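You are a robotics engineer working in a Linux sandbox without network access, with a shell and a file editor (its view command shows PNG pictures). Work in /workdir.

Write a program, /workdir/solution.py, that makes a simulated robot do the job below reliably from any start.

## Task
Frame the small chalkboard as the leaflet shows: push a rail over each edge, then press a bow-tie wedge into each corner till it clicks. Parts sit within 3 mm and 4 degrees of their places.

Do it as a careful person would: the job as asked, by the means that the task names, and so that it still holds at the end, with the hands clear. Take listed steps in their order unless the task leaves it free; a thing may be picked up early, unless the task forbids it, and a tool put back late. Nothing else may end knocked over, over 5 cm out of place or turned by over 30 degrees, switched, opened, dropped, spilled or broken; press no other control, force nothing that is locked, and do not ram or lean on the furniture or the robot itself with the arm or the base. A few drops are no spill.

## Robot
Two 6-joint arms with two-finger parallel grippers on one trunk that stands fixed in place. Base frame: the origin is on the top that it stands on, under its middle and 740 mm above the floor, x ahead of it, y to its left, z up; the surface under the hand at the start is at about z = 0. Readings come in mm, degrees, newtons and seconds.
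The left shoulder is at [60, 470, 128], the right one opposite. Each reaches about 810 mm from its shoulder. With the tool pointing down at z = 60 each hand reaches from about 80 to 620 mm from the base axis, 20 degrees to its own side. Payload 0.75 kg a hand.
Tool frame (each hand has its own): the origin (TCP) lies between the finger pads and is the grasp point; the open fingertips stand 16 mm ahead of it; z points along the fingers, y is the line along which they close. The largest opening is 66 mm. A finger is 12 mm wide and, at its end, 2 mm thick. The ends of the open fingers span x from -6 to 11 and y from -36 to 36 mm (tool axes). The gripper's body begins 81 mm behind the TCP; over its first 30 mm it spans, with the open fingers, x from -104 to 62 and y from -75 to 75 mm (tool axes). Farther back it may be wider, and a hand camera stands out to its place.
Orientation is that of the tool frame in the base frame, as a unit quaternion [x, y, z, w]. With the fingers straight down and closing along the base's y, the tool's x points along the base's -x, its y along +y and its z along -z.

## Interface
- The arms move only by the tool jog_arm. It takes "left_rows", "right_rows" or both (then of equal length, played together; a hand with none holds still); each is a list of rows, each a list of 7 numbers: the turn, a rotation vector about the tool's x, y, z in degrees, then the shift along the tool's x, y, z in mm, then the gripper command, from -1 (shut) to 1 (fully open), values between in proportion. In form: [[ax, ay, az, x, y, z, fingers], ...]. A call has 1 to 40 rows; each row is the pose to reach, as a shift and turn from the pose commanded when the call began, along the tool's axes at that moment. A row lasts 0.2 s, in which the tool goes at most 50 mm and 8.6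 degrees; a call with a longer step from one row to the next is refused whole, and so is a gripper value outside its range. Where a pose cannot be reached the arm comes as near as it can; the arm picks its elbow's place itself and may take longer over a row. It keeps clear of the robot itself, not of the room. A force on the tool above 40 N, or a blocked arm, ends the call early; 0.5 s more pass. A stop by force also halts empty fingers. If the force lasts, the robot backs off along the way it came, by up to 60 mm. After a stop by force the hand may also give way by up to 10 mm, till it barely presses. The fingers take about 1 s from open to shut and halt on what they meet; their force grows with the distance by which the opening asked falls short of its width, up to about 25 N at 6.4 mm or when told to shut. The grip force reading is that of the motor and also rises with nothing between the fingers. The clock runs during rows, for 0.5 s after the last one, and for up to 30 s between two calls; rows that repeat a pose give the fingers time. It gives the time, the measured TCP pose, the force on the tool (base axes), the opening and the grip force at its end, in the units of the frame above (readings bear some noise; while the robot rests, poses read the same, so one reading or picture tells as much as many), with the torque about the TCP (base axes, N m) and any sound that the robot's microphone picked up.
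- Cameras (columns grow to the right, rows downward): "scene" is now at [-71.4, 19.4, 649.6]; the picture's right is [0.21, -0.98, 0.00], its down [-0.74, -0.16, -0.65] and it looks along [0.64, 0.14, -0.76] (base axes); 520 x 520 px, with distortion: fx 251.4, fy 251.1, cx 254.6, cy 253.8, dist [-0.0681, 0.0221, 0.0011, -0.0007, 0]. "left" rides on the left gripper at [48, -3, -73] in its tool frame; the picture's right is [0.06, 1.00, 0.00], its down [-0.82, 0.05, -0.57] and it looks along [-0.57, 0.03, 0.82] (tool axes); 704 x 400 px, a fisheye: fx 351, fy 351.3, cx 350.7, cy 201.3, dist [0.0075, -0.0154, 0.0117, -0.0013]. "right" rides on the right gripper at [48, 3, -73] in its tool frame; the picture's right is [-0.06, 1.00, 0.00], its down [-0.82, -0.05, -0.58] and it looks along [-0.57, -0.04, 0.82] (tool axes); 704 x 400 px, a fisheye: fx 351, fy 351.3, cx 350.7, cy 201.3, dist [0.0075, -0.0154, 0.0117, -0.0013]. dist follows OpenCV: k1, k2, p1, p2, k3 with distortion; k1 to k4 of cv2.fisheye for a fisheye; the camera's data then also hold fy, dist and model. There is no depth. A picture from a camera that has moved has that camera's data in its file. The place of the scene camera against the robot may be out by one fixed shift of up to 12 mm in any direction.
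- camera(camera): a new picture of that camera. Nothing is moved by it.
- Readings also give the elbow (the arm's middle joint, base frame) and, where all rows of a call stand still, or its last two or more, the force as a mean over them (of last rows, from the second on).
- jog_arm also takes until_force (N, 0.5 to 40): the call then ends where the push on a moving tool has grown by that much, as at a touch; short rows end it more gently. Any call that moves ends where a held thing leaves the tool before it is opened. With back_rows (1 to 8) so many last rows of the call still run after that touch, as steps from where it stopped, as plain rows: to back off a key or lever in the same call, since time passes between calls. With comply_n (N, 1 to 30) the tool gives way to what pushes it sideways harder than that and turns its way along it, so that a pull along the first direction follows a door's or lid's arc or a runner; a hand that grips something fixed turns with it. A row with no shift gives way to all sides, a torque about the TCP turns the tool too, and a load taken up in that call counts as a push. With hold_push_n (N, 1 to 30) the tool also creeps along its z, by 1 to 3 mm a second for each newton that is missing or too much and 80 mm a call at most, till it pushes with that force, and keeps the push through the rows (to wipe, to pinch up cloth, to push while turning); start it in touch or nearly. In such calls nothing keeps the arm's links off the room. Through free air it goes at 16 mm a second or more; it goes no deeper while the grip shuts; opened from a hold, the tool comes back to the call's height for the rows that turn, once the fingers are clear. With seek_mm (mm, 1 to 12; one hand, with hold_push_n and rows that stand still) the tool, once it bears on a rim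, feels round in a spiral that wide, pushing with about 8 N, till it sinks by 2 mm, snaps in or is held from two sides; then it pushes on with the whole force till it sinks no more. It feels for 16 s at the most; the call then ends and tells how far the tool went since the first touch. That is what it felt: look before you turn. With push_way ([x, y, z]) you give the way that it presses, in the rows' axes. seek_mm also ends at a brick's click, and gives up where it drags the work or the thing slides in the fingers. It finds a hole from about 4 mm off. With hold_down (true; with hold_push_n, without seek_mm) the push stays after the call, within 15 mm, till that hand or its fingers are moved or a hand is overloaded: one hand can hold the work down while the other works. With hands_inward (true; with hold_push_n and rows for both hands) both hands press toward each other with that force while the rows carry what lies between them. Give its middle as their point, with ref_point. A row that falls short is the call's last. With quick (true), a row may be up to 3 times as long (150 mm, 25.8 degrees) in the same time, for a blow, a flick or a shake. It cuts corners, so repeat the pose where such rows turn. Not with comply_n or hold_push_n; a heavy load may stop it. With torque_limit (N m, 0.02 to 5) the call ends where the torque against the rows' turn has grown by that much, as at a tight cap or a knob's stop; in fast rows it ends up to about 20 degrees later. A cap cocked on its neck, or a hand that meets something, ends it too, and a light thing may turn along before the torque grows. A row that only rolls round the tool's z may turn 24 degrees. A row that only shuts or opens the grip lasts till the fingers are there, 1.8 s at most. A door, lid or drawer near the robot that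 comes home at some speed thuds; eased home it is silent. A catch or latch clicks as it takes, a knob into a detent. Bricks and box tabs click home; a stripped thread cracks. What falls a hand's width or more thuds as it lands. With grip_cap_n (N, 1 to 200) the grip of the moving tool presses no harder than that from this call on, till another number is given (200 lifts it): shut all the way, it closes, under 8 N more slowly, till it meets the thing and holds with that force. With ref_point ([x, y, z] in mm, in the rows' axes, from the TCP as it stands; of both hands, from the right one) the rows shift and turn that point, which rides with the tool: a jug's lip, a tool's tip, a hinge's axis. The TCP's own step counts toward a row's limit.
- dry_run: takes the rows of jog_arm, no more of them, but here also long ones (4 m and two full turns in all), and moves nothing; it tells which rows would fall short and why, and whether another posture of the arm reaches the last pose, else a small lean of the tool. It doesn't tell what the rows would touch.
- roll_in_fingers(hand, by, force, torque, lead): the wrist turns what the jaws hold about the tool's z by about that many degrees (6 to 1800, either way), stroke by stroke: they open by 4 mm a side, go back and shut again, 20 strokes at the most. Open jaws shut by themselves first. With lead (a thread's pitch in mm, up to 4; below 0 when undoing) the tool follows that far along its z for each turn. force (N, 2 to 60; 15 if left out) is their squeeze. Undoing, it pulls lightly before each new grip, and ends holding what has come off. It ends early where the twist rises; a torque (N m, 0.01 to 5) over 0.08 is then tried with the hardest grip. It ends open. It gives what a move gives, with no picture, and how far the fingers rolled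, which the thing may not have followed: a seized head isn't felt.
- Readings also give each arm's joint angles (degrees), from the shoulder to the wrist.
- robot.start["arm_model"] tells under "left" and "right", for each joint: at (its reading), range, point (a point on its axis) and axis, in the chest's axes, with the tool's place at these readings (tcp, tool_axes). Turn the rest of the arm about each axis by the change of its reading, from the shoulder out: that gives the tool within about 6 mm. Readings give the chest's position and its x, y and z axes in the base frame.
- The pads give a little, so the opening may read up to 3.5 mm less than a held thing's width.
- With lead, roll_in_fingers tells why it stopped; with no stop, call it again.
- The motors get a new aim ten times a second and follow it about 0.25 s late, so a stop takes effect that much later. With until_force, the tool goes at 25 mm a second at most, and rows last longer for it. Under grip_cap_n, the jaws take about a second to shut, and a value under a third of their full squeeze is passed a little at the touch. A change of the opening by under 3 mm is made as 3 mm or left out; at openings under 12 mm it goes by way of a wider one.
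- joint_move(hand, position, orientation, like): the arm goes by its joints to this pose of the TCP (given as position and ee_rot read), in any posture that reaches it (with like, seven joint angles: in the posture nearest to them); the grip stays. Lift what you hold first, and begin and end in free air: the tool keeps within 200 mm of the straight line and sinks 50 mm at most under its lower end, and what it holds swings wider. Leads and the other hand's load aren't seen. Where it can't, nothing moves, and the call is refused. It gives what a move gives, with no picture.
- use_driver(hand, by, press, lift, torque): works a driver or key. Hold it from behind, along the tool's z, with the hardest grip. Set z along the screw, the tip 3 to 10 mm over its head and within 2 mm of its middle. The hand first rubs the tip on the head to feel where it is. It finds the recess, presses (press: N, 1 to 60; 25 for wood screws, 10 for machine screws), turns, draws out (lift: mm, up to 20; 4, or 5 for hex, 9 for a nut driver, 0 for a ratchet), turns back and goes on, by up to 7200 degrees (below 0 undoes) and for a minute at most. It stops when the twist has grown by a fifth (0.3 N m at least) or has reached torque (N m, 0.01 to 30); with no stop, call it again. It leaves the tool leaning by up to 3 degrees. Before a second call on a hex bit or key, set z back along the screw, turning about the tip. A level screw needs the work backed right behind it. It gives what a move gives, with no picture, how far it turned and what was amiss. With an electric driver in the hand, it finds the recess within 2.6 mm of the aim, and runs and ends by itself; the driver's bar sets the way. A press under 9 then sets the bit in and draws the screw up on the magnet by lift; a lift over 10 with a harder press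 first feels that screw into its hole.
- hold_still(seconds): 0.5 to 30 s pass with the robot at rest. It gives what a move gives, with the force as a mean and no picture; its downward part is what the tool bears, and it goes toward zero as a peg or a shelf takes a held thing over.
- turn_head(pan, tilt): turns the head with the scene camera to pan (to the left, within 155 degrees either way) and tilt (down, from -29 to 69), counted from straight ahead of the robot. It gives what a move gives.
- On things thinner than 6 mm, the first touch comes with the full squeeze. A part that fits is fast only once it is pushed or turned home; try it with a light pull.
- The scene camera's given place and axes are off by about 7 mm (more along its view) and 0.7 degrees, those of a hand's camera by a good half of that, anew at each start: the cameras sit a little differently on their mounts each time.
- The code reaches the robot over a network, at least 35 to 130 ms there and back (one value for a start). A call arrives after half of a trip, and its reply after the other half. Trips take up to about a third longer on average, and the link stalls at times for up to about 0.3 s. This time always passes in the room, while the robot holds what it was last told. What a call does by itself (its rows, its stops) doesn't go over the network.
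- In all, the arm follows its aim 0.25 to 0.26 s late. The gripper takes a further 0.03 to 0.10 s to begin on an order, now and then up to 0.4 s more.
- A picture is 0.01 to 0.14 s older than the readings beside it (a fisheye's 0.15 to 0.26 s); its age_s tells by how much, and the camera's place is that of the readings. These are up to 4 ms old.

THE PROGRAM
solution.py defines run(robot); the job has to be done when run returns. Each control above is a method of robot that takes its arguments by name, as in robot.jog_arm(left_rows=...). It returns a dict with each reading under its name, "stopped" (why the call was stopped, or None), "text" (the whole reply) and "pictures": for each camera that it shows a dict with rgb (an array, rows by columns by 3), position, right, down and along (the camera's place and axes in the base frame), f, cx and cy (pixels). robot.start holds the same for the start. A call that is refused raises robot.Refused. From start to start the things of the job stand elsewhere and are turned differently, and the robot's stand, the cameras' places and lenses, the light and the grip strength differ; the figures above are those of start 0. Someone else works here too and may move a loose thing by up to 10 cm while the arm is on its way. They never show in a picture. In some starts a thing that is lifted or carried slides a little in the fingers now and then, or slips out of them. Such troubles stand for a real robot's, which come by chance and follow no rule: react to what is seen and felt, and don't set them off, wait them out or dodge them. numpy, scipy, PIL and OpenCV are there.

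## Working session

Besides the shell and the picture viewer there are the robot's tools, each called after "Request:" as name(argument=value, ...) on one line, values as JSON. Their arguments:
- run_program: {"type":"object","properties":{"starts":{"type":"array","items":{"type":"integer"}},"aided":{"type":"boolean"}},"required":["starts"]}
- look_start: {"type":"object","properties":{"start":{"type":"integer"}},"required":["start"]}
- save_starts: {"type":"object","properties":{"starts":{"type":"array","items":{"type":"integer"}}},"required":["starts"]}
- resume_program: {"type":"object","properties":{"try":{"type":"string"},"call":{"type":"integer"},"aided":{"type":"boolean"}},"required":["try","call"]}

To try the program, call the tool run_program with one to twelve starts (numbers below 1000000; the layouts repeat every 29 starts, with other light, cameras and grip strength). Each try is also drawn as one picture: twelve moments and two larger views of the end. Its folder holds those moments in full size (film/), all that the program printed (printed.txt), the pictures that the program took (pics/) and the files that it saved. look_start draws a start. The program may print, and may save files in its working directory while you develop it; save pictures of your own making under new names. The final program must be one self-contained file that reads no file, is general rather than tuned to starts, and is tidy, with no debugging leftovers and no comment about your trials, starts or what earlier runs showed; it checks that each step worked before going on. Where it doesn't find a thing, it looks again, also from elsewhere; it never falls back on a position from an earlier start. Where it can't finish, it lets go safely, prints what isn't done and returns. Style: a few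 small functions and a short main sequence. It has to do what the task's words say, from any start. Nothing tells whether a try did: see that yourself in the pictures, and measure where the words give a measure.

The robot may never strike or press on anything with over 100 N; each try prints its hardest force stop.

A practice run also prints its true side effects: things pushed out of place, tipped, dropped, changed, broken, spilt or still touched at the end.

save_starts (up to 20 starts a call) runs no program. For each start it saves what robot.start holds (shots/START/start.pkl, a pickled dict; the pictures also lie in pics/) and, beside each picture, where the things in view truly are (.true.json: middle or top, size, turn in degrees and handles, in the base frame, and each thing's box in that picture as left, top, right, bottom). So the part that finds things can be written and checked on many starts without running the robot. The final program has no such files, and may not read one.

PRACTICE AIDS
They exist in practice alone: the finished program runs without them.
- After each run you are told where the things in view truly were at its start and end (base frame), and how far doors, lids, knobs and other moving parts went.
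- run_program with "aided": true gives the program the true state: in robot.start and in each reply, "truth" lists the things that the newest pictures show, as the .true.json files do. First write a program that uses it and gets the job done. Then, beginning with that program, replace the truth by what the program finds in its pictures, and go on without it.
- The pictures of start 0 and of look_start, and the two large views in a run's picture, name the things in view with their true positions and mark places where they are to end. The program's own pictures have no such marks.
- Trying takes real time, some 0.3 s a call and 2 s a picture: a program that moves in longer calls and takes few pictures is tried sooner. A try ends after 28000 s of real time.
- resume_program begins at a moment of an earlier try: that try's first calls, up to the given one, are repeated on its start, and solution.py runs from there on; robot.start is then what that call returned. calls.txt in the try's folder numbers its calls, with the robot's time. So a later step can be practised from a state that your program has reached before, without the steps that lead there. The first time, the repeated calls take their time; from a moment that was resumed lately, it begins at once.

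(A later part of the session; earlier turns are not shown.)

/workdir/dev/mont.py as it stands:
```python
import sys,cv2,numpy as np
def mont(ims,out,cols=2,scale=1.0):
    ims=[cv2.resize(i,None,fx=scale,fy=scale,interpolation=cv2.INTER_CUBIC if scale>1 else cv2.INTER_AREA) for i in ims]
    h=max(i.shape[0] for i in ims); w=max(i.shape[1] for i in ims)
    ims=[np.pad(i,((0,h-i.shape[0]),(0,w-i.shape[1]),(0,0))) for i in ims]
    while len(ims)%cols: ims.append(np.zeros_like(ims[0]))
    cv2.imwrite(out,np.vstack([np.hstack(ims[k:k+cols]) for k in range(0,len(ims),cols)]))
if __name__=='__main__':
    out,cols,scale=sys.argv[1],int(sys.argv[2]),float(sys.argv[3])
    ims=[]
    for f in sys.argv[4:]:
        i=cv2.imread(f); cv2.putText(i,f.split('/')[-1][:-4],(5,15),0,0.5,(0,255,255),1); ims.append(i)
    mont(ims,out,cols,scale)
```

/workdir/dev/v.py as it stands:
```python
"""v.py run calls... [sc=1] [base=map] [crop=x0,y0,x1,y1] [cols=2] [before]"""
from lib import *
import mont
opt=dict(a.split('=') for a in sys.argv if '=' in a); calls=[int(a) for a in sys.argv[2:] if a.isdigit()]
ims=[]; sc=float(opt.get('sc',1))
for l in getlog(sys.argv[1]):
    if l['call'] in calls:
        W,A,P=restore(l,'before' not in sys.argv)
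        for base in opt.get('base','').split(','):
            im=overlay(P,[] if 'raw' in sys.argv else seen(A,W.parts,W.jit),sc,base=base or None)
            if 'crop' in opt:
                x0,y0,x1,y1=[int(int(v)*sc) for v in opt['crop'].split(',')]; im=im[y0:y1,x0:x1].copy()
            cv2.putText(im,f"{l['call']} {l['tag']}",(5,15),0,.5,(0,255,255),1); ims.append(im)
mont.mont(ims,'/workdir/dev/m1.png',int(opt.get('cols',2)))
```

Request:
resume_program(try="021_start0", call=342)

```text
start 0: the program crashed; ended at 566 s after 31 calls; force stops 0; side effects: cs wedge2 is still touched; picture: runs/022_start0/film.png
truly, at the start (base frame, mm): grooved frame rail middle [298.0, 423.0, 11.0], turned 96.0 degrees; grooved frame rail middle [296.0, -28.0, 11.0], turned 172.0 degrees; grooved frame rail middle [292.0, -134.0, 11.0], turned 3.0 degrees; grooved frame rail middle [245.0, 272.0, 11.0], turned -3.0 degrees; bow-tie wedge middle [491.0, 461.0, 7.0], turned 8.0 degrees; bow-tie wedge middle [444.0, 324.0, 7.0], turned 124.0 degrees; bow-tie wedge middle [229.0, -227.0, 7.0], turned -60.0 degrees; bow-tie wedge middle [399.0, -242.0, 7.0], turned -50.0 degrees; small lettered chalkboard middle [360.0, 125.0, 8.0], turned -90.0 degrees; frame leaflet middle [605.0, 202.0, 133.0], turned -93.0 degrees; pumpkin rib middle [300.0, -349.0, 67.0], turned 90.0 degrees; pumpkin rib middle [365.0, -349.0, 67.0], turned 90.0 degrees; pumpkin rib middle [430.0, -349.0, 67.0], turned 90.0 degrees; lantern roof middle [285.0, 672.0, 34.0], turned -88.0 degrees
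truly, at the end (base frame, mm): grooved frame rail middle [359.0, 219.0, 11.0], turned -180.0 degrees; grooved frame rail middle [360.0, 33.0, 11.0], turned 0.0 degrees; grooved frame rail middle [268.0, 126.0, 11.0], turned -90.0 degrees; grooved frame rail middle [451.0, 126.0, 11.0], turned 90.0 degrees; bow-tie wedge middle [491.0, 461.0, 7.0], turned 8.0 degrees; bow-tie wedge middle [272.0, 34.0, 30.0], turned -89.0 degrees; bow-tie wedge middle [229.0, -227.0, 7.0], turned -60.0 degrees; bow-tie wedge middle [399.0, -242.0, 7.0], turned -50.0 degrees; small lettered chalkboard middle [359.0, 126.0, 8.0], turned -90.0 degrees; pumpkin rib middle [300.0, -349.0, 67.0], turned 90.0 degrees; pumpkin rib middle [365.0, -349.0, 67.0], turned 90.0 degrees; pumpkin rib middle [430.0, -349.0, 67.0], turned 90.0 degrees; slotted oak stand middle [365.0, -535.0, 64.0], turned -90.0 degrees; frame leaflet middle [605.0, 202.0, 133.0], turned -93.0 degrees; pumpkin leaflet middle [619.0, -535.0, 133.0], turned -90.0 degrees
    moved [ 0.04 -0.02  0.12] gap [-0.13 -0.76 -0.84] hold [-0.26  4.89 24.07]
(0, 1.3) | [-0.14  1.69] h22.8 F12 | [0.16 0.72] h21.8 F14 | [0.93 0.02] h21.0 F16 | [ 1.3  -0.38] h20.6 F16 | [ 1.42 -0.5 ] h20.5 F15
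    moved [ 0.73 -0.25  0.22] gap [-0.22 -0.21 -1.05] hold [-0.26  4.78 19.54]
(0, -1.3) | [ 0.21 -1.32] h25.9 F2 | [ 0.45 -1.57] h24.1 F14 | [ 1.73 -2.55] h21.4 F15 | [ 1.81 -2.64] h21.2 F16 | [ 2.04 -2.61] h21.2 F15
    moved [ 0.87 -0.1   0.02] gap [-0.23  0.33 -1.02] hold [-0.26  4.68 17.32]
cpu 1.05471506 calls 373 pics 3
Traceback (most recent call last):
  File "solution.py", line 1246, in run
    try: (globals().get('main') or _run)(Spy(robot))
         ~~~~~~~~~~~~~~~~~~~~~~~~~~~~~~~^^^^^^^^^^^^
  File "solution.py", line 1257, in main
    arm.settle(*tool_pose(goal(), load.hold(), RAIL_TOP + 2), within=0.5)
    ~~~~~~~~~~^^^^^^^^^^^^^^^^^^^^^^^^^^^^^^^^^^^^^^^^^^^^^^^^^^^^^^^^^^^
  File "solution.py", line 636, in settle
    raise Trouble(f'the {self.name} hand met something')
<run_path>.Trouble: the left hand met something
```

```bash
cd /workdir; cat runs/022_start0/printed.txt; grep "#" runs/022_start0/trace.txt | cut -c1-200
```

```text
    moved [ 0.04 -0.02  0.12] gap [-0.13 -0.76 -0.84] hold [-0.26  4.89 24.07]
(0, 1.3) | [-0.14  1.69] h22.8 F12 | [0.16 0.72] h21.8 F14 | [0.93 0.02] h21.0 F16 | [ 1.3  -0.38] h20.6 F16 | [ 1.42 -0.5 ] h20.5 F15
    moved [ 0.73 -0.25  0.22] gap [-0.22 -0.21 -1.05] hold [-0.26  4.78 19.54]
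(0, -1.3) | [ 0.21 -1.32] h25.9 F2 | [ 0.45 -1.57] h24.1 F14 | [ 1.73 -2.55] h21.4 F15 | [ 1.81 -2.64] h21.2 F16 | [ 2.04 -2.61] h21.2 F15
    moved [ 0.87 -0.1   0.02] gap [-0.23  0.33 -1.02] hold [-0.26  4.68 17.32]
cpu 1.05471506 calls 373 pics 3
Traceback (most recent call last):
  File "solution.py", line 1246, in run
    try: (globals().get('main') or _run)(Spy(robot))
         ~~~~~~~~~~~~~~~~~~~~~~~~~~~~~~~^^^^^^^^^^^^
  File "solution.py", line 1257, in main
    arm.settle(*tool_pose(goal(), load.hold(), RAIL_TOP + 2), within=0.5)
    ~~~~~~~~~~^^^^^^^^^^^^^^^^^^^^^^^^^^^^^^^^^^^^^^^^^^^^^^^^^^^^^^^^^^^
  File "solution.py", line 636, in settle
    raise Trouble(f'the {self.name} hand met something')
<run_path>.Trouble: the left hand met something
```

```bash
cd /workdir; cut -c1-200 runs/022_start0/trace.txt; python dev/v.py 22 $(grep -a "load \[" runs/022_start0/trace.txt | awk '{print $1}') sc=4 cols=3 crop=290,50,430,210
```

```text
342  carry left [274.64  37.26 -44.55] 22
344    load [0.92 0.88] [ 0.   -0.01  0.09  0.01 -0.36 -0.13] w 27.0
344  measure True [0.91 0.  ] B[363.57 127.17   0.55] jit 0.02 0.03 [-0.7   0.55 -0.41] [0.54 1.81 0.43] [-0.23 -0.07  0.19] [-0.42 -0.65 -0.12]
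344     gaps [-0.13 -0.76 -0.84] [2.04 1.81 0.24] [-0.04  0.94  0.31] [ 0.44 -0.66  0.29]
345  . move True z 58.1 miss [-0.05  0.73  1.25] [ 0.23 -0.39 -0.02] F [ 0.4 -1.3  2. ]
346  . move True z 54.1 miss [ 0.67 -0.01 -0.74] [0.13 0.05 0.02] F [ 0.7 -0.9  3.1]
347  . move True z 51.1 miss [ 0.6  -0.3   0.56] [0.13 0.04 0.03] F [ 0.4 -1.7  2.9]
348  . move True z 49.6 miss [ 0.83 -0.3   0.28] [0.08 0.14 0.05] F [ 0.5 -1.   1.8]
349  . move True z 48.1 miss [ 0.18  0.42 -1.22] [-0.12  0.02 -0.04] F [ 0.3 -3.2 11.8]
350  . move True z 43.1 miss [-0.35 -0.35  2.79] [-0.42 -0.13 -0.01] F [ 0.9 -1.8 13.6]
351  . move True z 42.6 miss [-0.33 -1.42  2.46] [-0.36 -0.23 -0.01] F [-0.4 -2.1 15.5]
352  . move True z 41.6 miss [-0.31 -1.93  3.09] [-0.41 -0.12  0.14] F [ 0.  -3.6 15.5]
353  . move True z 40.6 miss [-0.28 -2.05  3.92] [-0.57 -0.08 -0.  ] F [-0.1 -3.5 15.1]
354  . move True z 59.5 miss [ 1.16  1.47 -4.78] [ 0.53 -0.08 -0.13] F [-0.1  0.2 -3.9]
354  carry left [274.65  37.22 -44.44] 22
356    load [0.62 0.56] [-0.02 -0.03 -4.52 -0.01 -0.14 -0.02] w 27.0
356  measure True [0.9 0. ] B[363.57 127.16   0.56] jit 0.10 0.02 [-0.23  0.88 -0.3 ] [0.73 1.4  0.75] [-0.36 -0.06  0.29] [-0.18 -0.73 -0.26]
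356     gaps [-0.22 -0.21 -1.05] [2.22 1.95 0.46] [-0.09  0.88  0.55] [ 0.19 -1.48  0.04]
357  . move True z 53.5 miss [ 0.06 -0.56  1.88] [ 0.   -0.27 -0.08] F [ 0.9 -0.8  3.3]
358  . move True z 49.5 miss [-1.16  0.08  0.18] [-0.09  0.17 -0.03] F [ 0.  -1.4  3.3]
359  . move True z 46.5 miss [ 0.2  -0.24  0.03] [-0.09 -0.1  -0.1 ] F [ 0.8 -1.1  3. ]
360  . move True z 45.0 miss [ 0.11 -0.14  0.43] [-0.09 -0.1  -0.08] F [ 1.6 -2.4  1.9]
361  . move True z 38.5 miss [ 0.07 -0.41  5.13] [-0.28 -0.21 -0.05] F [-1.3  1.8 13.5]
362  . move True z 38.0 miss [ 0.34 -2.    2.86] [-0.34 -0.11 -0.19] F [ 0.3 -3.9 15.3]
363  . move True z 37.0 miss [ 0.27 -2.07  3.73] [-0.49 -0.32 -0.17] F [ 1.1 -4.8 15.9]
364  . move True z 36.0 miss [ 0.48 -2.18  4.66] [-0.54 -0.22 -0.17] F [-1.1 -0.8 14.8]
365  . move True z 55.7 miss [ 0.75  0.41 -2.83] [ 0.53  0.19 -0.17] F [-0.5  0.1 -3.9]
365  carry left [275.    36.53 -44.22] 22
367    load [0.6  0.55] [-0.01 -0.02 -2.23 -0.    0.07  0.04] w 27.0
367  measure True [0.86 0.  ] B[363.57 127.16   0.56] jit 0.08 0.03 [ 0.25  1.55 -0.27] [1.09 0.53 0.75] [-0.19  0.    0.36] [-0.01 -1.03 -0.22]
367     gaps [-0.23  0.33 -1.02] [1.71 0.99 0.4 ] [-0.23  1.02  0.57] [ 0.25 -2.54  0.05]
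368  . move True z 51.3 miss [-0.55  0.24  1.41] [-0.05 -0.22  0.03] F [ 0.9 -1.7  2.1]
369  . move True z 47.3 miss [-0.46 -0.35  1.03] [-0.19 -0.18  0.08] F [ 0.5 -1.1  2. ]
370  . move True z 44.3 miss [ 0.   -0.48  1.71] [-0.35  0.11  0.1 ] F [-3.1  4.6  3.8]
371  . move True z 42.8 miss [ 0.1  -0.82  3.04] [-0.31 -0.25 -0.3 ] F [ 0.7  0.  12.1]
372  . move True z 41.3 miss [ 0.34 -1.25  4.79] [-0.51 -0.09 -0.04] F [-1.   2.3 10.1]
373  . move True z 40.8 miss [ 0.46 -1.63  5.09] [-0.61 -0.14 -0.04] F [-0.3  0.4 13.9]
```

View /workdir/dev/m1.png

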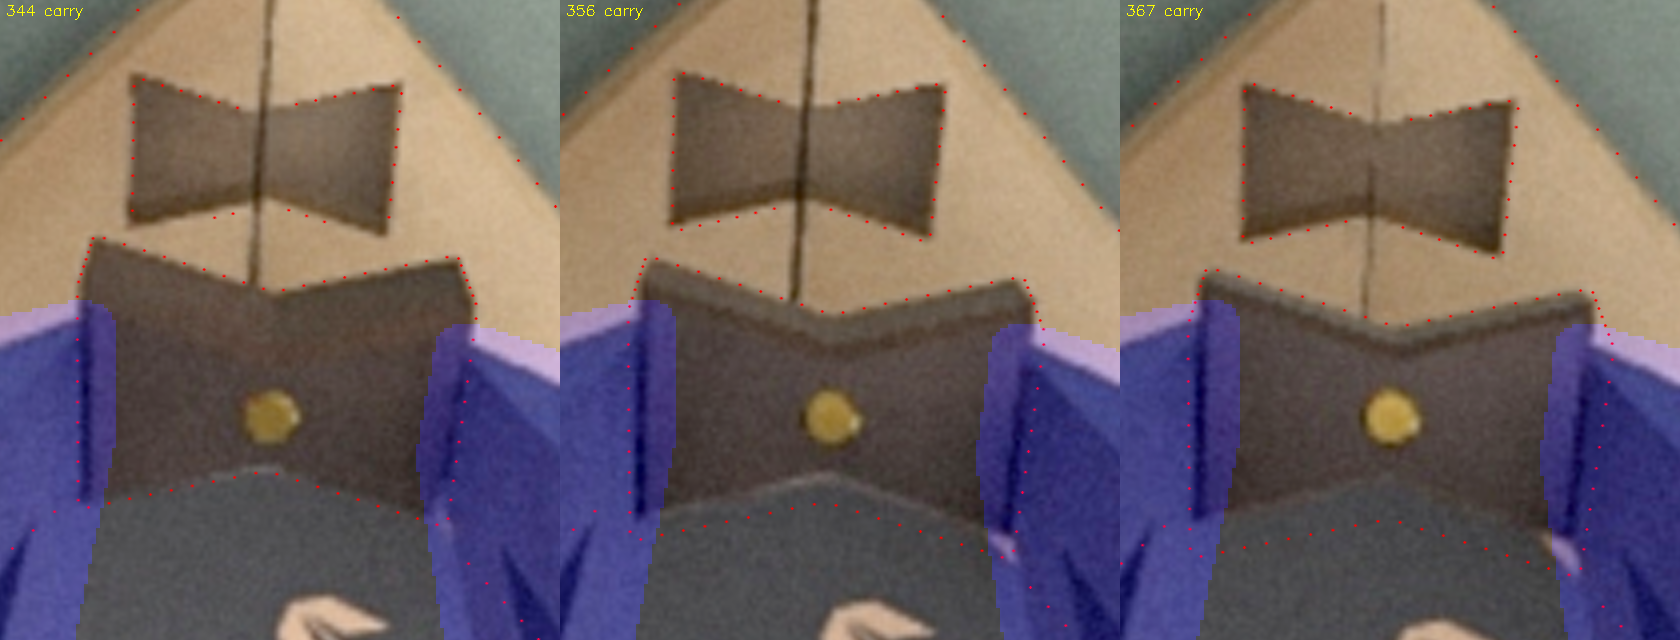

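```bash
cd /workdir; ls; wc -l src/*.py dev/hooks.py; cat build.sh; cat src/a_geometry.py src/b_shapes.py
```

```text
__pycache__
build.sh
dev
pics
runs
shots
solution.py
src
start0
  101 src/a_geometry.py
   76 src/b_shapes.py
  176 src/c_pictures.py
  143 src/d_world.py
  186 src/e_arm.py
  112 src/f_finding.py
  200 src/g_handling.py
  125 src/h_job.py
   26 src/i_main.py
  102 dev/hooks.py
 1247 total
#!/bin/bash
cd /workdir; cat src/[a-y]_*.py "$@" > solution.py; python -m py_compile solution.py && wc -l solution.py
"""Frames the chalkboard: four rails over its edges, then a wedge into each corner.

The head camera finds the parts. Each hand camera calibrates its arm on the board and
measures every part again before and after it is touched. The left hand assembles; the
right hand only brings over what the left cannot reach. Units: mm, degrees, newtons.
"""
import contextlib
import itertools

import cv2
import numpy as np
from scipy.linalg import block_diag
from scipy.ndimage import distance_transform_edt, gaussian_filter1d, map_coordinates
from scipy.spatial import ConvexHull
from scipy.spatial.transform import Rotation


class Trouble(Exception):
    """A step did not work."""


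# ---------------------------------------------------------------- geometry

def turn(vector):
    return cv2.Rodrigues(np.radians(np.asarray(vector, float)))[0]


def rotvec(R):
    return Rotation.from_matrix(R).as_rotvec(degrees=True)


def rx(a):
    return turn([a, 0, 0])


def ry(a):
    return turn([0, a, 0])


def rz(a):
    return turn([0, 0, a])


def wrap(a, period=360):
    return (a + period / 2) % period - period / 2


def bearing(v):
    return np.degrees(np.arctan2(v[1], v[0]))


def norm(v):
    return np.linalg.norm(v, axis=-1)


def on_mat(pose, z=0.0):
    """The point at height z over a pose (x, y, yaw)."""
    return np.array([pose[0], pose[1], z])


def shifted(pose, x, y, yaw=0.0):
    """The pose that lies at (x, y, yaw) as seen from the given one."""
    return pose + rz(pose[2]) @ [x, y, yaw]


def relative(pose, to):
    x, y, yaw = rz(-to[2]) @ (pose - to)
    return np.array([x, y, wrap(yaw)])


UP = np.array([0.0, 0.0, 1.0])
DOWN = np.diag([-1.0, 1.0, -1.0])
SHOULDER = np.array([60.0, 470.0, 128.0])
UPPER_ARM = np.array([59.55, 0.0, 300.04])
FOREARM, HAND = 300.0, 199.75
FLANGE = ry(-90) @ DOWN


def forward(side, q):
    """Tool position and axes at the joint angles q; side is 1 (left) or -1."""
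    base = rz(-side * q[0])
    fore = base @ ry(q[1] + q[2] - 90)
    R = fore @ rx(-side * q[3]) @ ry(q[4]) @ rx(-side * q[5]) @ FLANGE
    wrist = SHOULDER * [1, side, 1] + base @ ry(q[1]) @ UPPER_ARM + FOREARM * fore[:, 0]
    return wrist + HAND * R[:, 2], R


def inverse(side, p, R):
    """Joint angles for a tool pose; beyond its reach the arm is stretched out."""
    d = p - HAND * R[:, 2] - SHOULDER * [1, side, 1]
    upper = norm(UPPER_ARM)
    span = min(norm(d), upper + FOREARM - 1e-6)
    crank = np.arctan2(UPPER_ARM[0], UPPER_ARM[2])
    lift = np.arccos((upper**2 + span**2 - FOREARM**2) / (2 * upper * span))
    bend = np.arccos((upper**2 + FOREARM**2 - span**2) / (2 * upper * FOREARM))
    q2, q3 = np.degrees([np.arctan2(norm(d[:2]), d[2]) - lift - crank, np.pi - bend + crank])
    M = (rz(bearing(d)) @ ry(q2 + q3 - 90)).T @ R @ FLANGE.T
    return np.array([-side * bearing(d), q2, q3, -side * bearing([-M[2, 0], M[1, 0]]),
                     np.degrees(np.arccos(M[0, 0])), -side * bearing([M[0, 2], M[0, 1]])])


# ---------------------------------------------------------------- shapes

class Shape:
    """Points along the edges of a thing made of convex pieces (which may join at x = 0)."""

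    def __init__(self, material, pieces, spacing, footprint=None, rims=()):
        self.material, self.footprint = material, footprint
        self.hull = np.unique(ConvexHull(np.vstack(pieces)).equations.round(4), axis=0)
        edges = []
        for corners in map(np.array, pieces):
            hull = ConvexHull(corners)
            faces = hull.equations[:, :3]
            for i, k in itertools.product(range(len(faces)), range(3)):
                j = hull.neighbors[i, k]
                a, b = corners[np.delete(hull.simplices[i], k)]
                if j > i and faces[i] @ faces[j] < 0.9999 and (a[0] or b[0]):
                    edges.append((a, b, faces[i], faces[j], False))
        for rim in map(np.array, rims):
            for a, b in zip(rim, rim[1:]):
                inward = rim.mean(0) - (a + b) / 2
                edges.append((a, b, UP, inward / norm(inward) - UP, True))
        rows = []
        for a, b, *rest in edges:
            n = max(1, int(norm(b - a) / (2 if rest[-1] else spacing)))
            rows += [(a + (b - a) * (k + 0.5) / n, (b - a) / norm(b - a), *rest) for k in range(n)]
        self.points, self.along, self.face, self.next_face, self.is_rim = map(np.array, zip(*rows))

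    def outline(self, eye):
        """Which of the points lie on a contour as seen from eye."""
        sight = eye - self.points
        return self.is_rim | ((sight * self.face).sum(1) * (sight * self.next_face).sum(1) < 0)

    def distance(self, points):
        """About how far points in the shape's frame are outside it."""
        return (points @ self.hull[:, :3].T + self.hull[:, 3]).max(-1)

    def hides(self, points, eye):
        """Which of the points are behind the shape or right beside it, as seen from eye."""
        rate = (eye - points) @ self.hull[:, :3].T + 1e-9
        crossing = (1.5 - points @ self.hull[:, :3].T - self.hull[:, 3]) / rate
        return np.where(rate < 0, crossing, 0).max(1).clip(0) < np.where(rate > 0, crossing, 1).min(1)


def pocket_rim(end):
    """Rim of the half socket in the mitre at one end (1 or -1) of a rail."""
    corners = [(5.25, 0), (9.2, 14.2), (-9.2, 14.2), (-5.25, 0)]
    return [[end * x, y, 22] for x, y, _ in (shifted(np.array([90, 2, 135]), *c) for c in corners)]


def wedge_half(end):
    """Corners of one half of a wedge, which is chamfered above and below."""
    return [[end * x, sign * (4.9 + x * 0.29 - inset), z] for z, inset in ((0, 1.4), (1.4, 0), (12.5, 0), (13.8, 1.3))
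            for x in (0, 13.9 - inset) for sign in (-1, 1)]


def finger_tip(sign, width):
    """Corners of the last 30 mm of a finger, in the tool frame."""
    return [[x, sign * (width / 2 + y), z]
            for xs, ys, z in [((9.1, -0.8), (-0.56, 1.06), 16), ((14.4, -14.1), (3.56, 16.5), -14)]
            for x in xs for y in ys]


RAIL_PROFILE = [(-18, 0), (18, 0), (18, 19.8), (15.8, 22), (-15.8, 22), (-18, 19.8)]
BOARD = Shape('slate', [list(itertools.product((-80, 80), (-80, 80), (6, 10)))], 5,
              [(-80, -80), (80, -80), (80, 80), (-80, 80)])
RAIL = Shape('brown', [[(end * (92 - y), y, z) for end in (-1, 1) for y, z in RAIL_PROFILE]], 4,
             [(-110, -18), (110, -18), (74, 18), (-74, 18)], [pocket_rim(1), pocket_rim(-1)])
WEDGE = Shape('walnut', [wedge_half(1), wedge_half(-1)], 1.5,
              [(-14, -9), (0, -5), (14, -9), (14, 9), (0, 5), (-14, 9)])
FINGERS = Shape('dark', [finger_tip(sign, 66) for sign in (-1, 1)], 2)
TIP = np.array([4.0, 0.0, 17.9])
HAND_POINTS = np.array([(x, sign * y, z) for sign in (-1, 1) for x, y, z in [
    (4, 27, 10), (-14, 37, -14), (14, 37, -14), (-28, 43, -60), (28, 43, -60), (-25, 75, -81), (25, 75, -81),
    (62, 10, -73), (-65, 35, -100), (-104, 35, -105), (-104, 35, -145), (45, 45, -200), (-45, 45, -200)]])
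```

```bash
cd /workdir; cat src/c_pictures.py src/d_world.py
```

```text
# ---------------------------------------------------------------- pictures

def above(value, limit, softness):
    return 0.5 + 0.5 * np.tanh((value - limit) / (2 * softness))


def sample(image, uv):
    uv = uv.astype(np.float32)
    return cv2.remap(image, uv[..., 0], uv[..., 1], cv2.INTER_LINEAR, borderValue=np.nan)


class Picture:
    """A picture with its lens and a map (0 to 1) for each material."""

    def __init__(self, data):
        self.data = data
        self.R = np.array([data['right'], data['down'], data['along']], float).T
        self.R = Rotation.from_matrix(self.R).as_matrix()
        self.p = np.array(data['position'], float)
        self.rgb = cv2.GaussianBlur(data['rgb'].astype(np.float32), (0, 0), 0.7) + 4
        r, g, b = np.log(self.rgb).transpose(2, 0, 1)
        green = (r - g < -0.08) & (b < g) & (g > 3.8)
        if green.sum() < 500:
            green[:] = True
        red, blue, light = (v - np.median(v[green]) for v in (r - g, b - g, g))
        brown = above(red, 0.25, 0.035)
        self.maps = {
            'light': light,
            'mat': above(-red, -0.09, 0.02),
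            'dark': above(-light, 0.3, 0.06),
            'brown': brown,
            'wood': brown * above(-blue, 0.17, 0.03),
            'walnut': above(red - blue, 0.17, 0.03) * above(blue, -0.22, 0.03) * above(-light, 0.25, 0.07),
            'slate': above(red, 0.08, 0.02) * above(blue, 0.03, 0.03) * above(-light, 0.25, 0.06)}

    def pixels(self, X):
        """Pixels of points given in the camera's frame."""
        d, k = self.data, self.data['dist']
        x, y, z = np.moveaxis(X, -1, 0)
        if d['model'] == 'fisheye':
            r = np.hypot(x, y) + 1e-9
            t = np.arctan2(r, z)
            gain = t * np.polyval([*k[::-1], 1], t * t) / r
            u, v = x * gain, y * gain
        else:
            x, y = x / np.maximum(z, 1), y / np.maximum(z, 1)
            r2 = x * x + y * y
            gain = np.polyval([k[4], k[1], k[0], 1], r2)
            u = x * gain + 2 * k[2] * x * y + k[3] * (r2 + 2 * x * x)
            v = y * gain + 2 * k[3] * x * y + k[2] * (r2 + 2 * y * y)
        return np.stack([u * d['f'] + d['cx'], v * d['fy'] + d['cy']], -1)

    def hide(self, points, margin):
        """Marks the hull of points (camera's frame) as not seen."""
        hull = cv2.convexHull(np.int32(np.round(self.pixels(points))))
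        for image in self.maps.values():
            cv2.fillConvexPoly(image, hull, np.nan)
            cv2.polylines(image, [hull], True, np.nan, 2 * margin)

    def from_above(self, material, grid, z):
        """A material's map over a grid of places at height z; NaN where it is not seen."""
        points = np.dstack([grid, np.full(grid.shape[:2], z)])
        return sample(self.maps[material], self.pixels((points - self.p) @ self.R))

    def edges(self, shape, R, t, others, reach):
        """Finds the contour of a shape at (R, t), among others, within reach pixels.

        Gives the points found, their pixels and normals, and the points that could have been seen."""
        X = shape.points @ R.T + t
        i = shape.outline(-R.T @ t) & (~shape.is_rim | (reach <= 6))
        for other, M, origin in others:
            # An edge does not show in front of a thing of its own colour either.
            depth = np.where(shape.is_rim | (other is not shape), 1, 3)[:, None]
            i &= ~other.hides((X * depth - origin) @ M, -origin @ M)
        i = np.flatnonzero(i)
        if not len(i):
            return i, np.zeros((0, 2)), np.zeros((0, 2)), i
        X = X[i]
        uv = self.pixels(X)
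        normal = (self.pixels(X + 0.1 * shape.along[i] @ R.T) - uv)[:, ::-1] * [1, -1]
        outward = self.pixels(X + 0.1 * (shape.face + shape.next_face)[i] @ R.T) - uv
        normal *= (np.sign((normal * outward).sum(1)) / (norm(normal) + 1e-9))[:, None]
        s = np.arange(-reach - 3, reach + 3.1, 0.5)
        lines = uv[:, None] + normal[:, None] * s[:, None]
        profile = np.where(shape.is_rim[i, None], 2 * sample(self.maps['light'], lines),
                           sample(self.maps[shape.material], lines))
        drop = -7.5 * gaussian_filter1d(profile, 2.5, order=1, mode='nearest', truncate=2.4)
        in_view = i[np.isfinite(drop[:, len(s) // 2])]
        drop = np.nan_to_num(drop)
        rows, columns = np.arange(len(uv)), np.arange(len(s))
        k = np.argmax(drop * np.exp(-0.5 * (s / reach)**2) * (abs(s) <= reach), 1)
        colours = np.nan_to_num(sample(self.rgb, lines))
        slope = norm(gaussian_filter1d(colours, 1.2, axis=1, order=1, mode='nearest'))
        peak = np.argmax(slope * (abs(columns - k[:, None]) <= 3), 1).clip(1, len(s) - 2)
        a, b, c = (slope[rows, peak + step] for step in (-1, 0, 1))
        found = (drop[rows, k] > 0.3) & (b >= a) & (b >= c)
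        offset = s[peak] + 0.25 * (a - c) / np.minimum(a - 2 * b + c, -1e-6)
        return i[found], (uv + normal * offset[:, None])[found], normal[found], in_view


def fit(picture, placed, x0, cov, reach, count=1):
    """Refines the estimate (x0, cov) till the first count of the things placed(x) match the picture.

    A thing is (shape, R, t). Gives the new estimate, the share of their contours that fits, and for
    the first thing that share among its lengthwise edges or among its other ones, whichever is less."""
    x0, prior = np.append(x0, 0.0), np.linalg.inv(block_diag(cov, 0.25))
    x = x0.copy()
    for reach in [r for r in (36, 24, 16, 10, 6, 4, 3, 2) if r <= reach]:
        things = placed(x[:-1])
        edges = [picture.edges(*things[k], things[:k] + things[k + 1:], reach) for k in range(count)]

        def misses(x):
            return [((picture.pixels(shape.points[i] @ R.T + t) - uv) * normal).sum(1) + x[-1]
                    for (shape, R, t), (i, uv, normal, _) in zip(placed(x[:-1]), edges)]

        miss = np.concatenate(misses(x))
        J = np.array([np.concatenate(misses(x + step)) - miss for step in 0.01 * np.eye(len(x))]).T / 0.01
        scale, start = max(0.5, reach / 6), x
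        for _ in range(8):
            weighted = J.T / (1 + ((miss + J @ (x - start)) / scale)**2) / max(1.25, scale)**2
            information = prior + weighted @ J
            x = start + np.linalg.solve(information, prior @ (x0 - start) - weighted @ miss)
    fitting, in_view = [e[0][abs(miss) < 1.2] for miss, e in zip(misses(x), edges)], [e[3] for e in edges]
    lengthwise = abs(things[0][0].along[:, 0]) > 0.9
    share = sum(map(len, fitting)) / max(sum(map(len, in_view)), 20)
    least = min(kind[fitting[0]].sum() / max(kind[in_view[0]].sum(), 8) for kind in (lengthwise, ~lengthwise))
    return x[:-1], np.linalg.inv(information)[:-1, :-1], share, least


def grid_around(centre, radius, cell):
    steps = np.arange(-(radius // cell), radius // cell + 1) * cell
    return np.stack(np.meshgrid(centre[0] + steps, centre[1] + steps), -1)


def stencil(shape, yaw, cell, grow=0.0):
    """Top view of a shape, grown by some mm, as a small map."""
    half = int((norm(np.array(shape.footprint)).max() + 14) / cell)
    image = np.zeros((8 * half + 4, 8 * half + 4), np.float32)
    corners = np.int32((np.array(shape.footprint) @ rz(yaw)[:2, :2].T * 4 / cell + 4 * half + 1.5) * 16)
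    cv2.fillPoly(image, [corners], 1, shift=4)
    if grow:
        cv2.polylines(image, [corners], True, 1, int(8 * grow / cell), shift=4)
    return cv2.resize(image, None, fx=0.25, fy=0.25, interpolation=cv2.INTER_AREA)


def search(picture, shape, centre, radius, others=(), yaws=None, cell=2.0):
    """Yields (score, pose) of a shape's matches within radius of centre, the best first."""
    material, heights, period, step = {BOARD: ('slate', [10], 90, 3), RAIL: ('brown', [1, 11, 20], 360, 3),
                                       WEDGE: ('walnut', [3, 12], 180, 12)}[shape]
    grid = grid_around(centre, radius + norm(np.array(shape.footprint)).max() + 14, cell)
    solid = np.min([picture.from_above(material, grid, z) for z in heights], 0)
    bare = np.max([picture.from_above('mat', grid, z) for z in heights], 0) if shape is WEDGE else 1 - solid
    solid, bare = np.nan_to_num(solid - 0.5), np.nan_to_num(bare - 0.5)
    best, best_yaw = np.full(solid.shape, -1.0), np.zeros(solid.shape)
    for yaw in np.arange(*(yaws or (0, period)), step):
        inside = stencil(shape, yaw, cell)
        ring = stencil(shape, yaw, cell, 9) - inside
        score = cv2.filter2D(solid, -1, inside / inside.sum()) + cv2.filter2D(bare, -1, ring / ring.sum())
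        best_yaw[score > best] = yaw
        best = np.maximum(best, score)
    best[norm(grid - centre[:2]) > radius] = -1
    for part in others:
        best[covered(grid, part.shape, part.pose, 6)] = -1
    while True:
        at = np.unravel_index(best.argmax(), best.shape)
        pose = np.append(grid[at], best_yaw[at])
        yield best[at], pose
        best[covered(grid, shape, pose, 16)] = -1


def covered(points, shape, pose, margin):
    """Which of the points (x, y) lie within a margin of the box round a shape."""
    local = (points[..., :2] - pose[:2]) @ rz(pose[2])[:2, :2]
    return (abs(local) <= np.max(np.abs(shape.footprint), 0) + margin).all(-1)


# ---------------------------------------------------------------- what is known

class World:
    """One joint estimate of the robot's errors and of the parts' poses, and what else stands about."""

    def __init__(self, robot):
        self.robot, self.x, self.cov = robot, np.zeros(0), np.zeros((0, 0))
        self.left, self.right, self.head = Arm(self, 'left'), Arm(self, 'right'), Head(self)
        self.board, self.parts, self.rails, self.wedges = None, [], {}, {}
        self.room = None

    def add(self, sigmas):
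        self.x = np.append(self.x, np.zeros(len(sigmas)))
        self.cov = block_diag(self.cov, np.diag(np.square(sigmas)))
        return slice(len(self.x) - len(sigmas), len(self.x))

    def frame(self):
        return [self.board, *self.rails.values()]

    def loose(self, shape=None):
        placed = self.frame() + list(self.wedges.values())
        return [part for part in self.parts if part not in placed and shape in (None, part.shape)]

    def others(self, part):
        return [other for other in self.parts if other is not part]

    def allow_shift(self, sigma):
        for part in self.frame():
            part.put(part.pose, sigma)

    def home(self, edge, out=0.0):
        """The pose of the rail of an edge, or that many mm short of it."""
        return shifted(shifted(self.board.pose, 0, 0, edge), 0, -92 - out)

    def pockets(self, corner):
        """The wedge's pose in the corner after an edge, by each of the two rails that meet there."""
        return (shifted(self.rails[corner].pose, 90, 2, 45),
                shifted(self.rails[(corner + 90) % 360].pose, -90, 2, -45))

    def socket(self, corner):
        one, other = self.pockets(corner)
        return shifted(one, *relative(other, one) / 2)


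class Part:
    """A thing that lies flat at height z, with its pose (x, y, yaw) kept in the world's estimate."""

    def __init__(self, world, shape, pose):
        self.world, self.shape, self.slot, self.z = world, shape, world.add(np.zeros(3)), 0.0
        self.put(pose, 6)

    @property
    def pose(self):
        return self.world.x[self.slot].copy()

    def put(self, pose, sigma):
        """The part may have moved: it is now about at pose."""
        world = self.world
        world.x[self.slot] = pose
        world.cov[self.slot, self.slot] += np.diag([1, 1, 9 if self.shape is WEDGE else 0.5]) * sigma**2
        if self not in world.parts:
            world.parts.append(self)

    def points(self, pose=None):
        pose = self.pose if pose is None else pose
        return self.shape.points @ rz(pose[2]).T + on_mat(pose, self.z)

    def distance(self, points):
        return self.shape.distance((points - on_mat(self.pose, self.z)) @ rz(self.pose[2]))


class Room:
    """The free space round all that is neither mat nor part, from one picture of the head camera."""
    CELL, LEVEL = 5.0, 10.0

    def __init__(self, picture, parts):
        self.grid = grid_around((340, 130), 700, self.CELL)
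        levels = np.arange(0, 300, self.LEVEL)
        standing = np.ones(self.grid.shape[:2], bool)
        for part in parts:
            standing &= ~covered(self.grid, part.shape, part.pose, 12)
        height = np.zeros(standing.shape)
        for z in levels:
            standing &= picture.from_above('mat', self.grid, z) < 0.2
            height += self.LEVEL * standing
        height[height < 25] = 0
        # The tall things are leaflets, which lean back from their foot.
        behind_foot = np.zeros(height.shape)
        for k in range(1, height.shape[1]):
            behind_foot[:, k] = (behind_foot[:, k - 1] + self.CELL) * (height[:, k] > 0)
        height = np.where(height > 200, np.minimum(height, 2 * behind_foot), height)
        self.free = self.CELL * np.array([distance_transform_edt(height <= z) - distance_transform_edt(height > z)
                                          for z in levels - self.LEVEL * (levels > 0)], np.float32)

    def clearance(self, points):
        """Level distance from each point to the nearest obstacle of its height."""
        cells = (points - on_mat(self.grid[0, 0])) / [self.CELL, self.CELL, self.LEVEL]
        return map_coordinates(self.free, np.moveaxis(cells, -1, 0)[[2, 1, 0]], order=1, mode='nearest')


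class Eye:
    """A camera whose errors are part of the world's estimate."""
    load = None

    def measure(self, picture, reach, part=None):
        """Fits the frame, and a part if one is given, to a picture; tells whether they are really there."""
        world, n = self.world, len(self.world.x)
        parts = list(dict.fromkeys([part or world.board] + world.frame()))
        everything = list(dict.fromkeys(parts + world.parts))
        in_hand = [self.load.seen()] if self.load else []

        def placed(x):
            p, R = self.camera(x)
            p, R = p + x[n:n + 3], turn(x[n + 3:]) @ R
            return [(part.shape, R.T @ rz(x[part.slot][2]), R.T @ (on_mat(x[part.slot], part.z) - p))
                    for part in everything] + in_hand

        jitter = np.diag(np.square([0.3] * 3 + [0.1] * 3))
        x, cov, share, least = fit(picture, placed, np.append(world.x, np.zeros(6)),
                                   block_diag(world.cov, jitter), reach, len(parts))
        good = least > 0.45 if part else share > 0.5
        if good:
            world.x, world.cov = x[:n].copy(), cov[:n, :n]
        return good


class Head(Eye):
    def __init__(self, world):
        self.world, self.slot = world, world.add([9.0] * 3 + [0.7] * 3)
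        self.pan = world.robot.start['head pan, tilt'][0]

    def picture(self, pan=0, tilt=55):
        self.world.robot.turn_head(pan=self.pan + pan, tilt=tilt)
        picture = Picture(self.world.robot.camera(camera='scene')['pictures']['scene'])
        self.stated = picture.p, picture.R
        picture.p, picture.R = self.camera()
        return picture

    def camera(self, x=None):
        errors = (self.world.x if x is None else x)[self.slot]
        return self.stated[0] + errors[:3], self.stated[1] @ turn(errors[3:])
```

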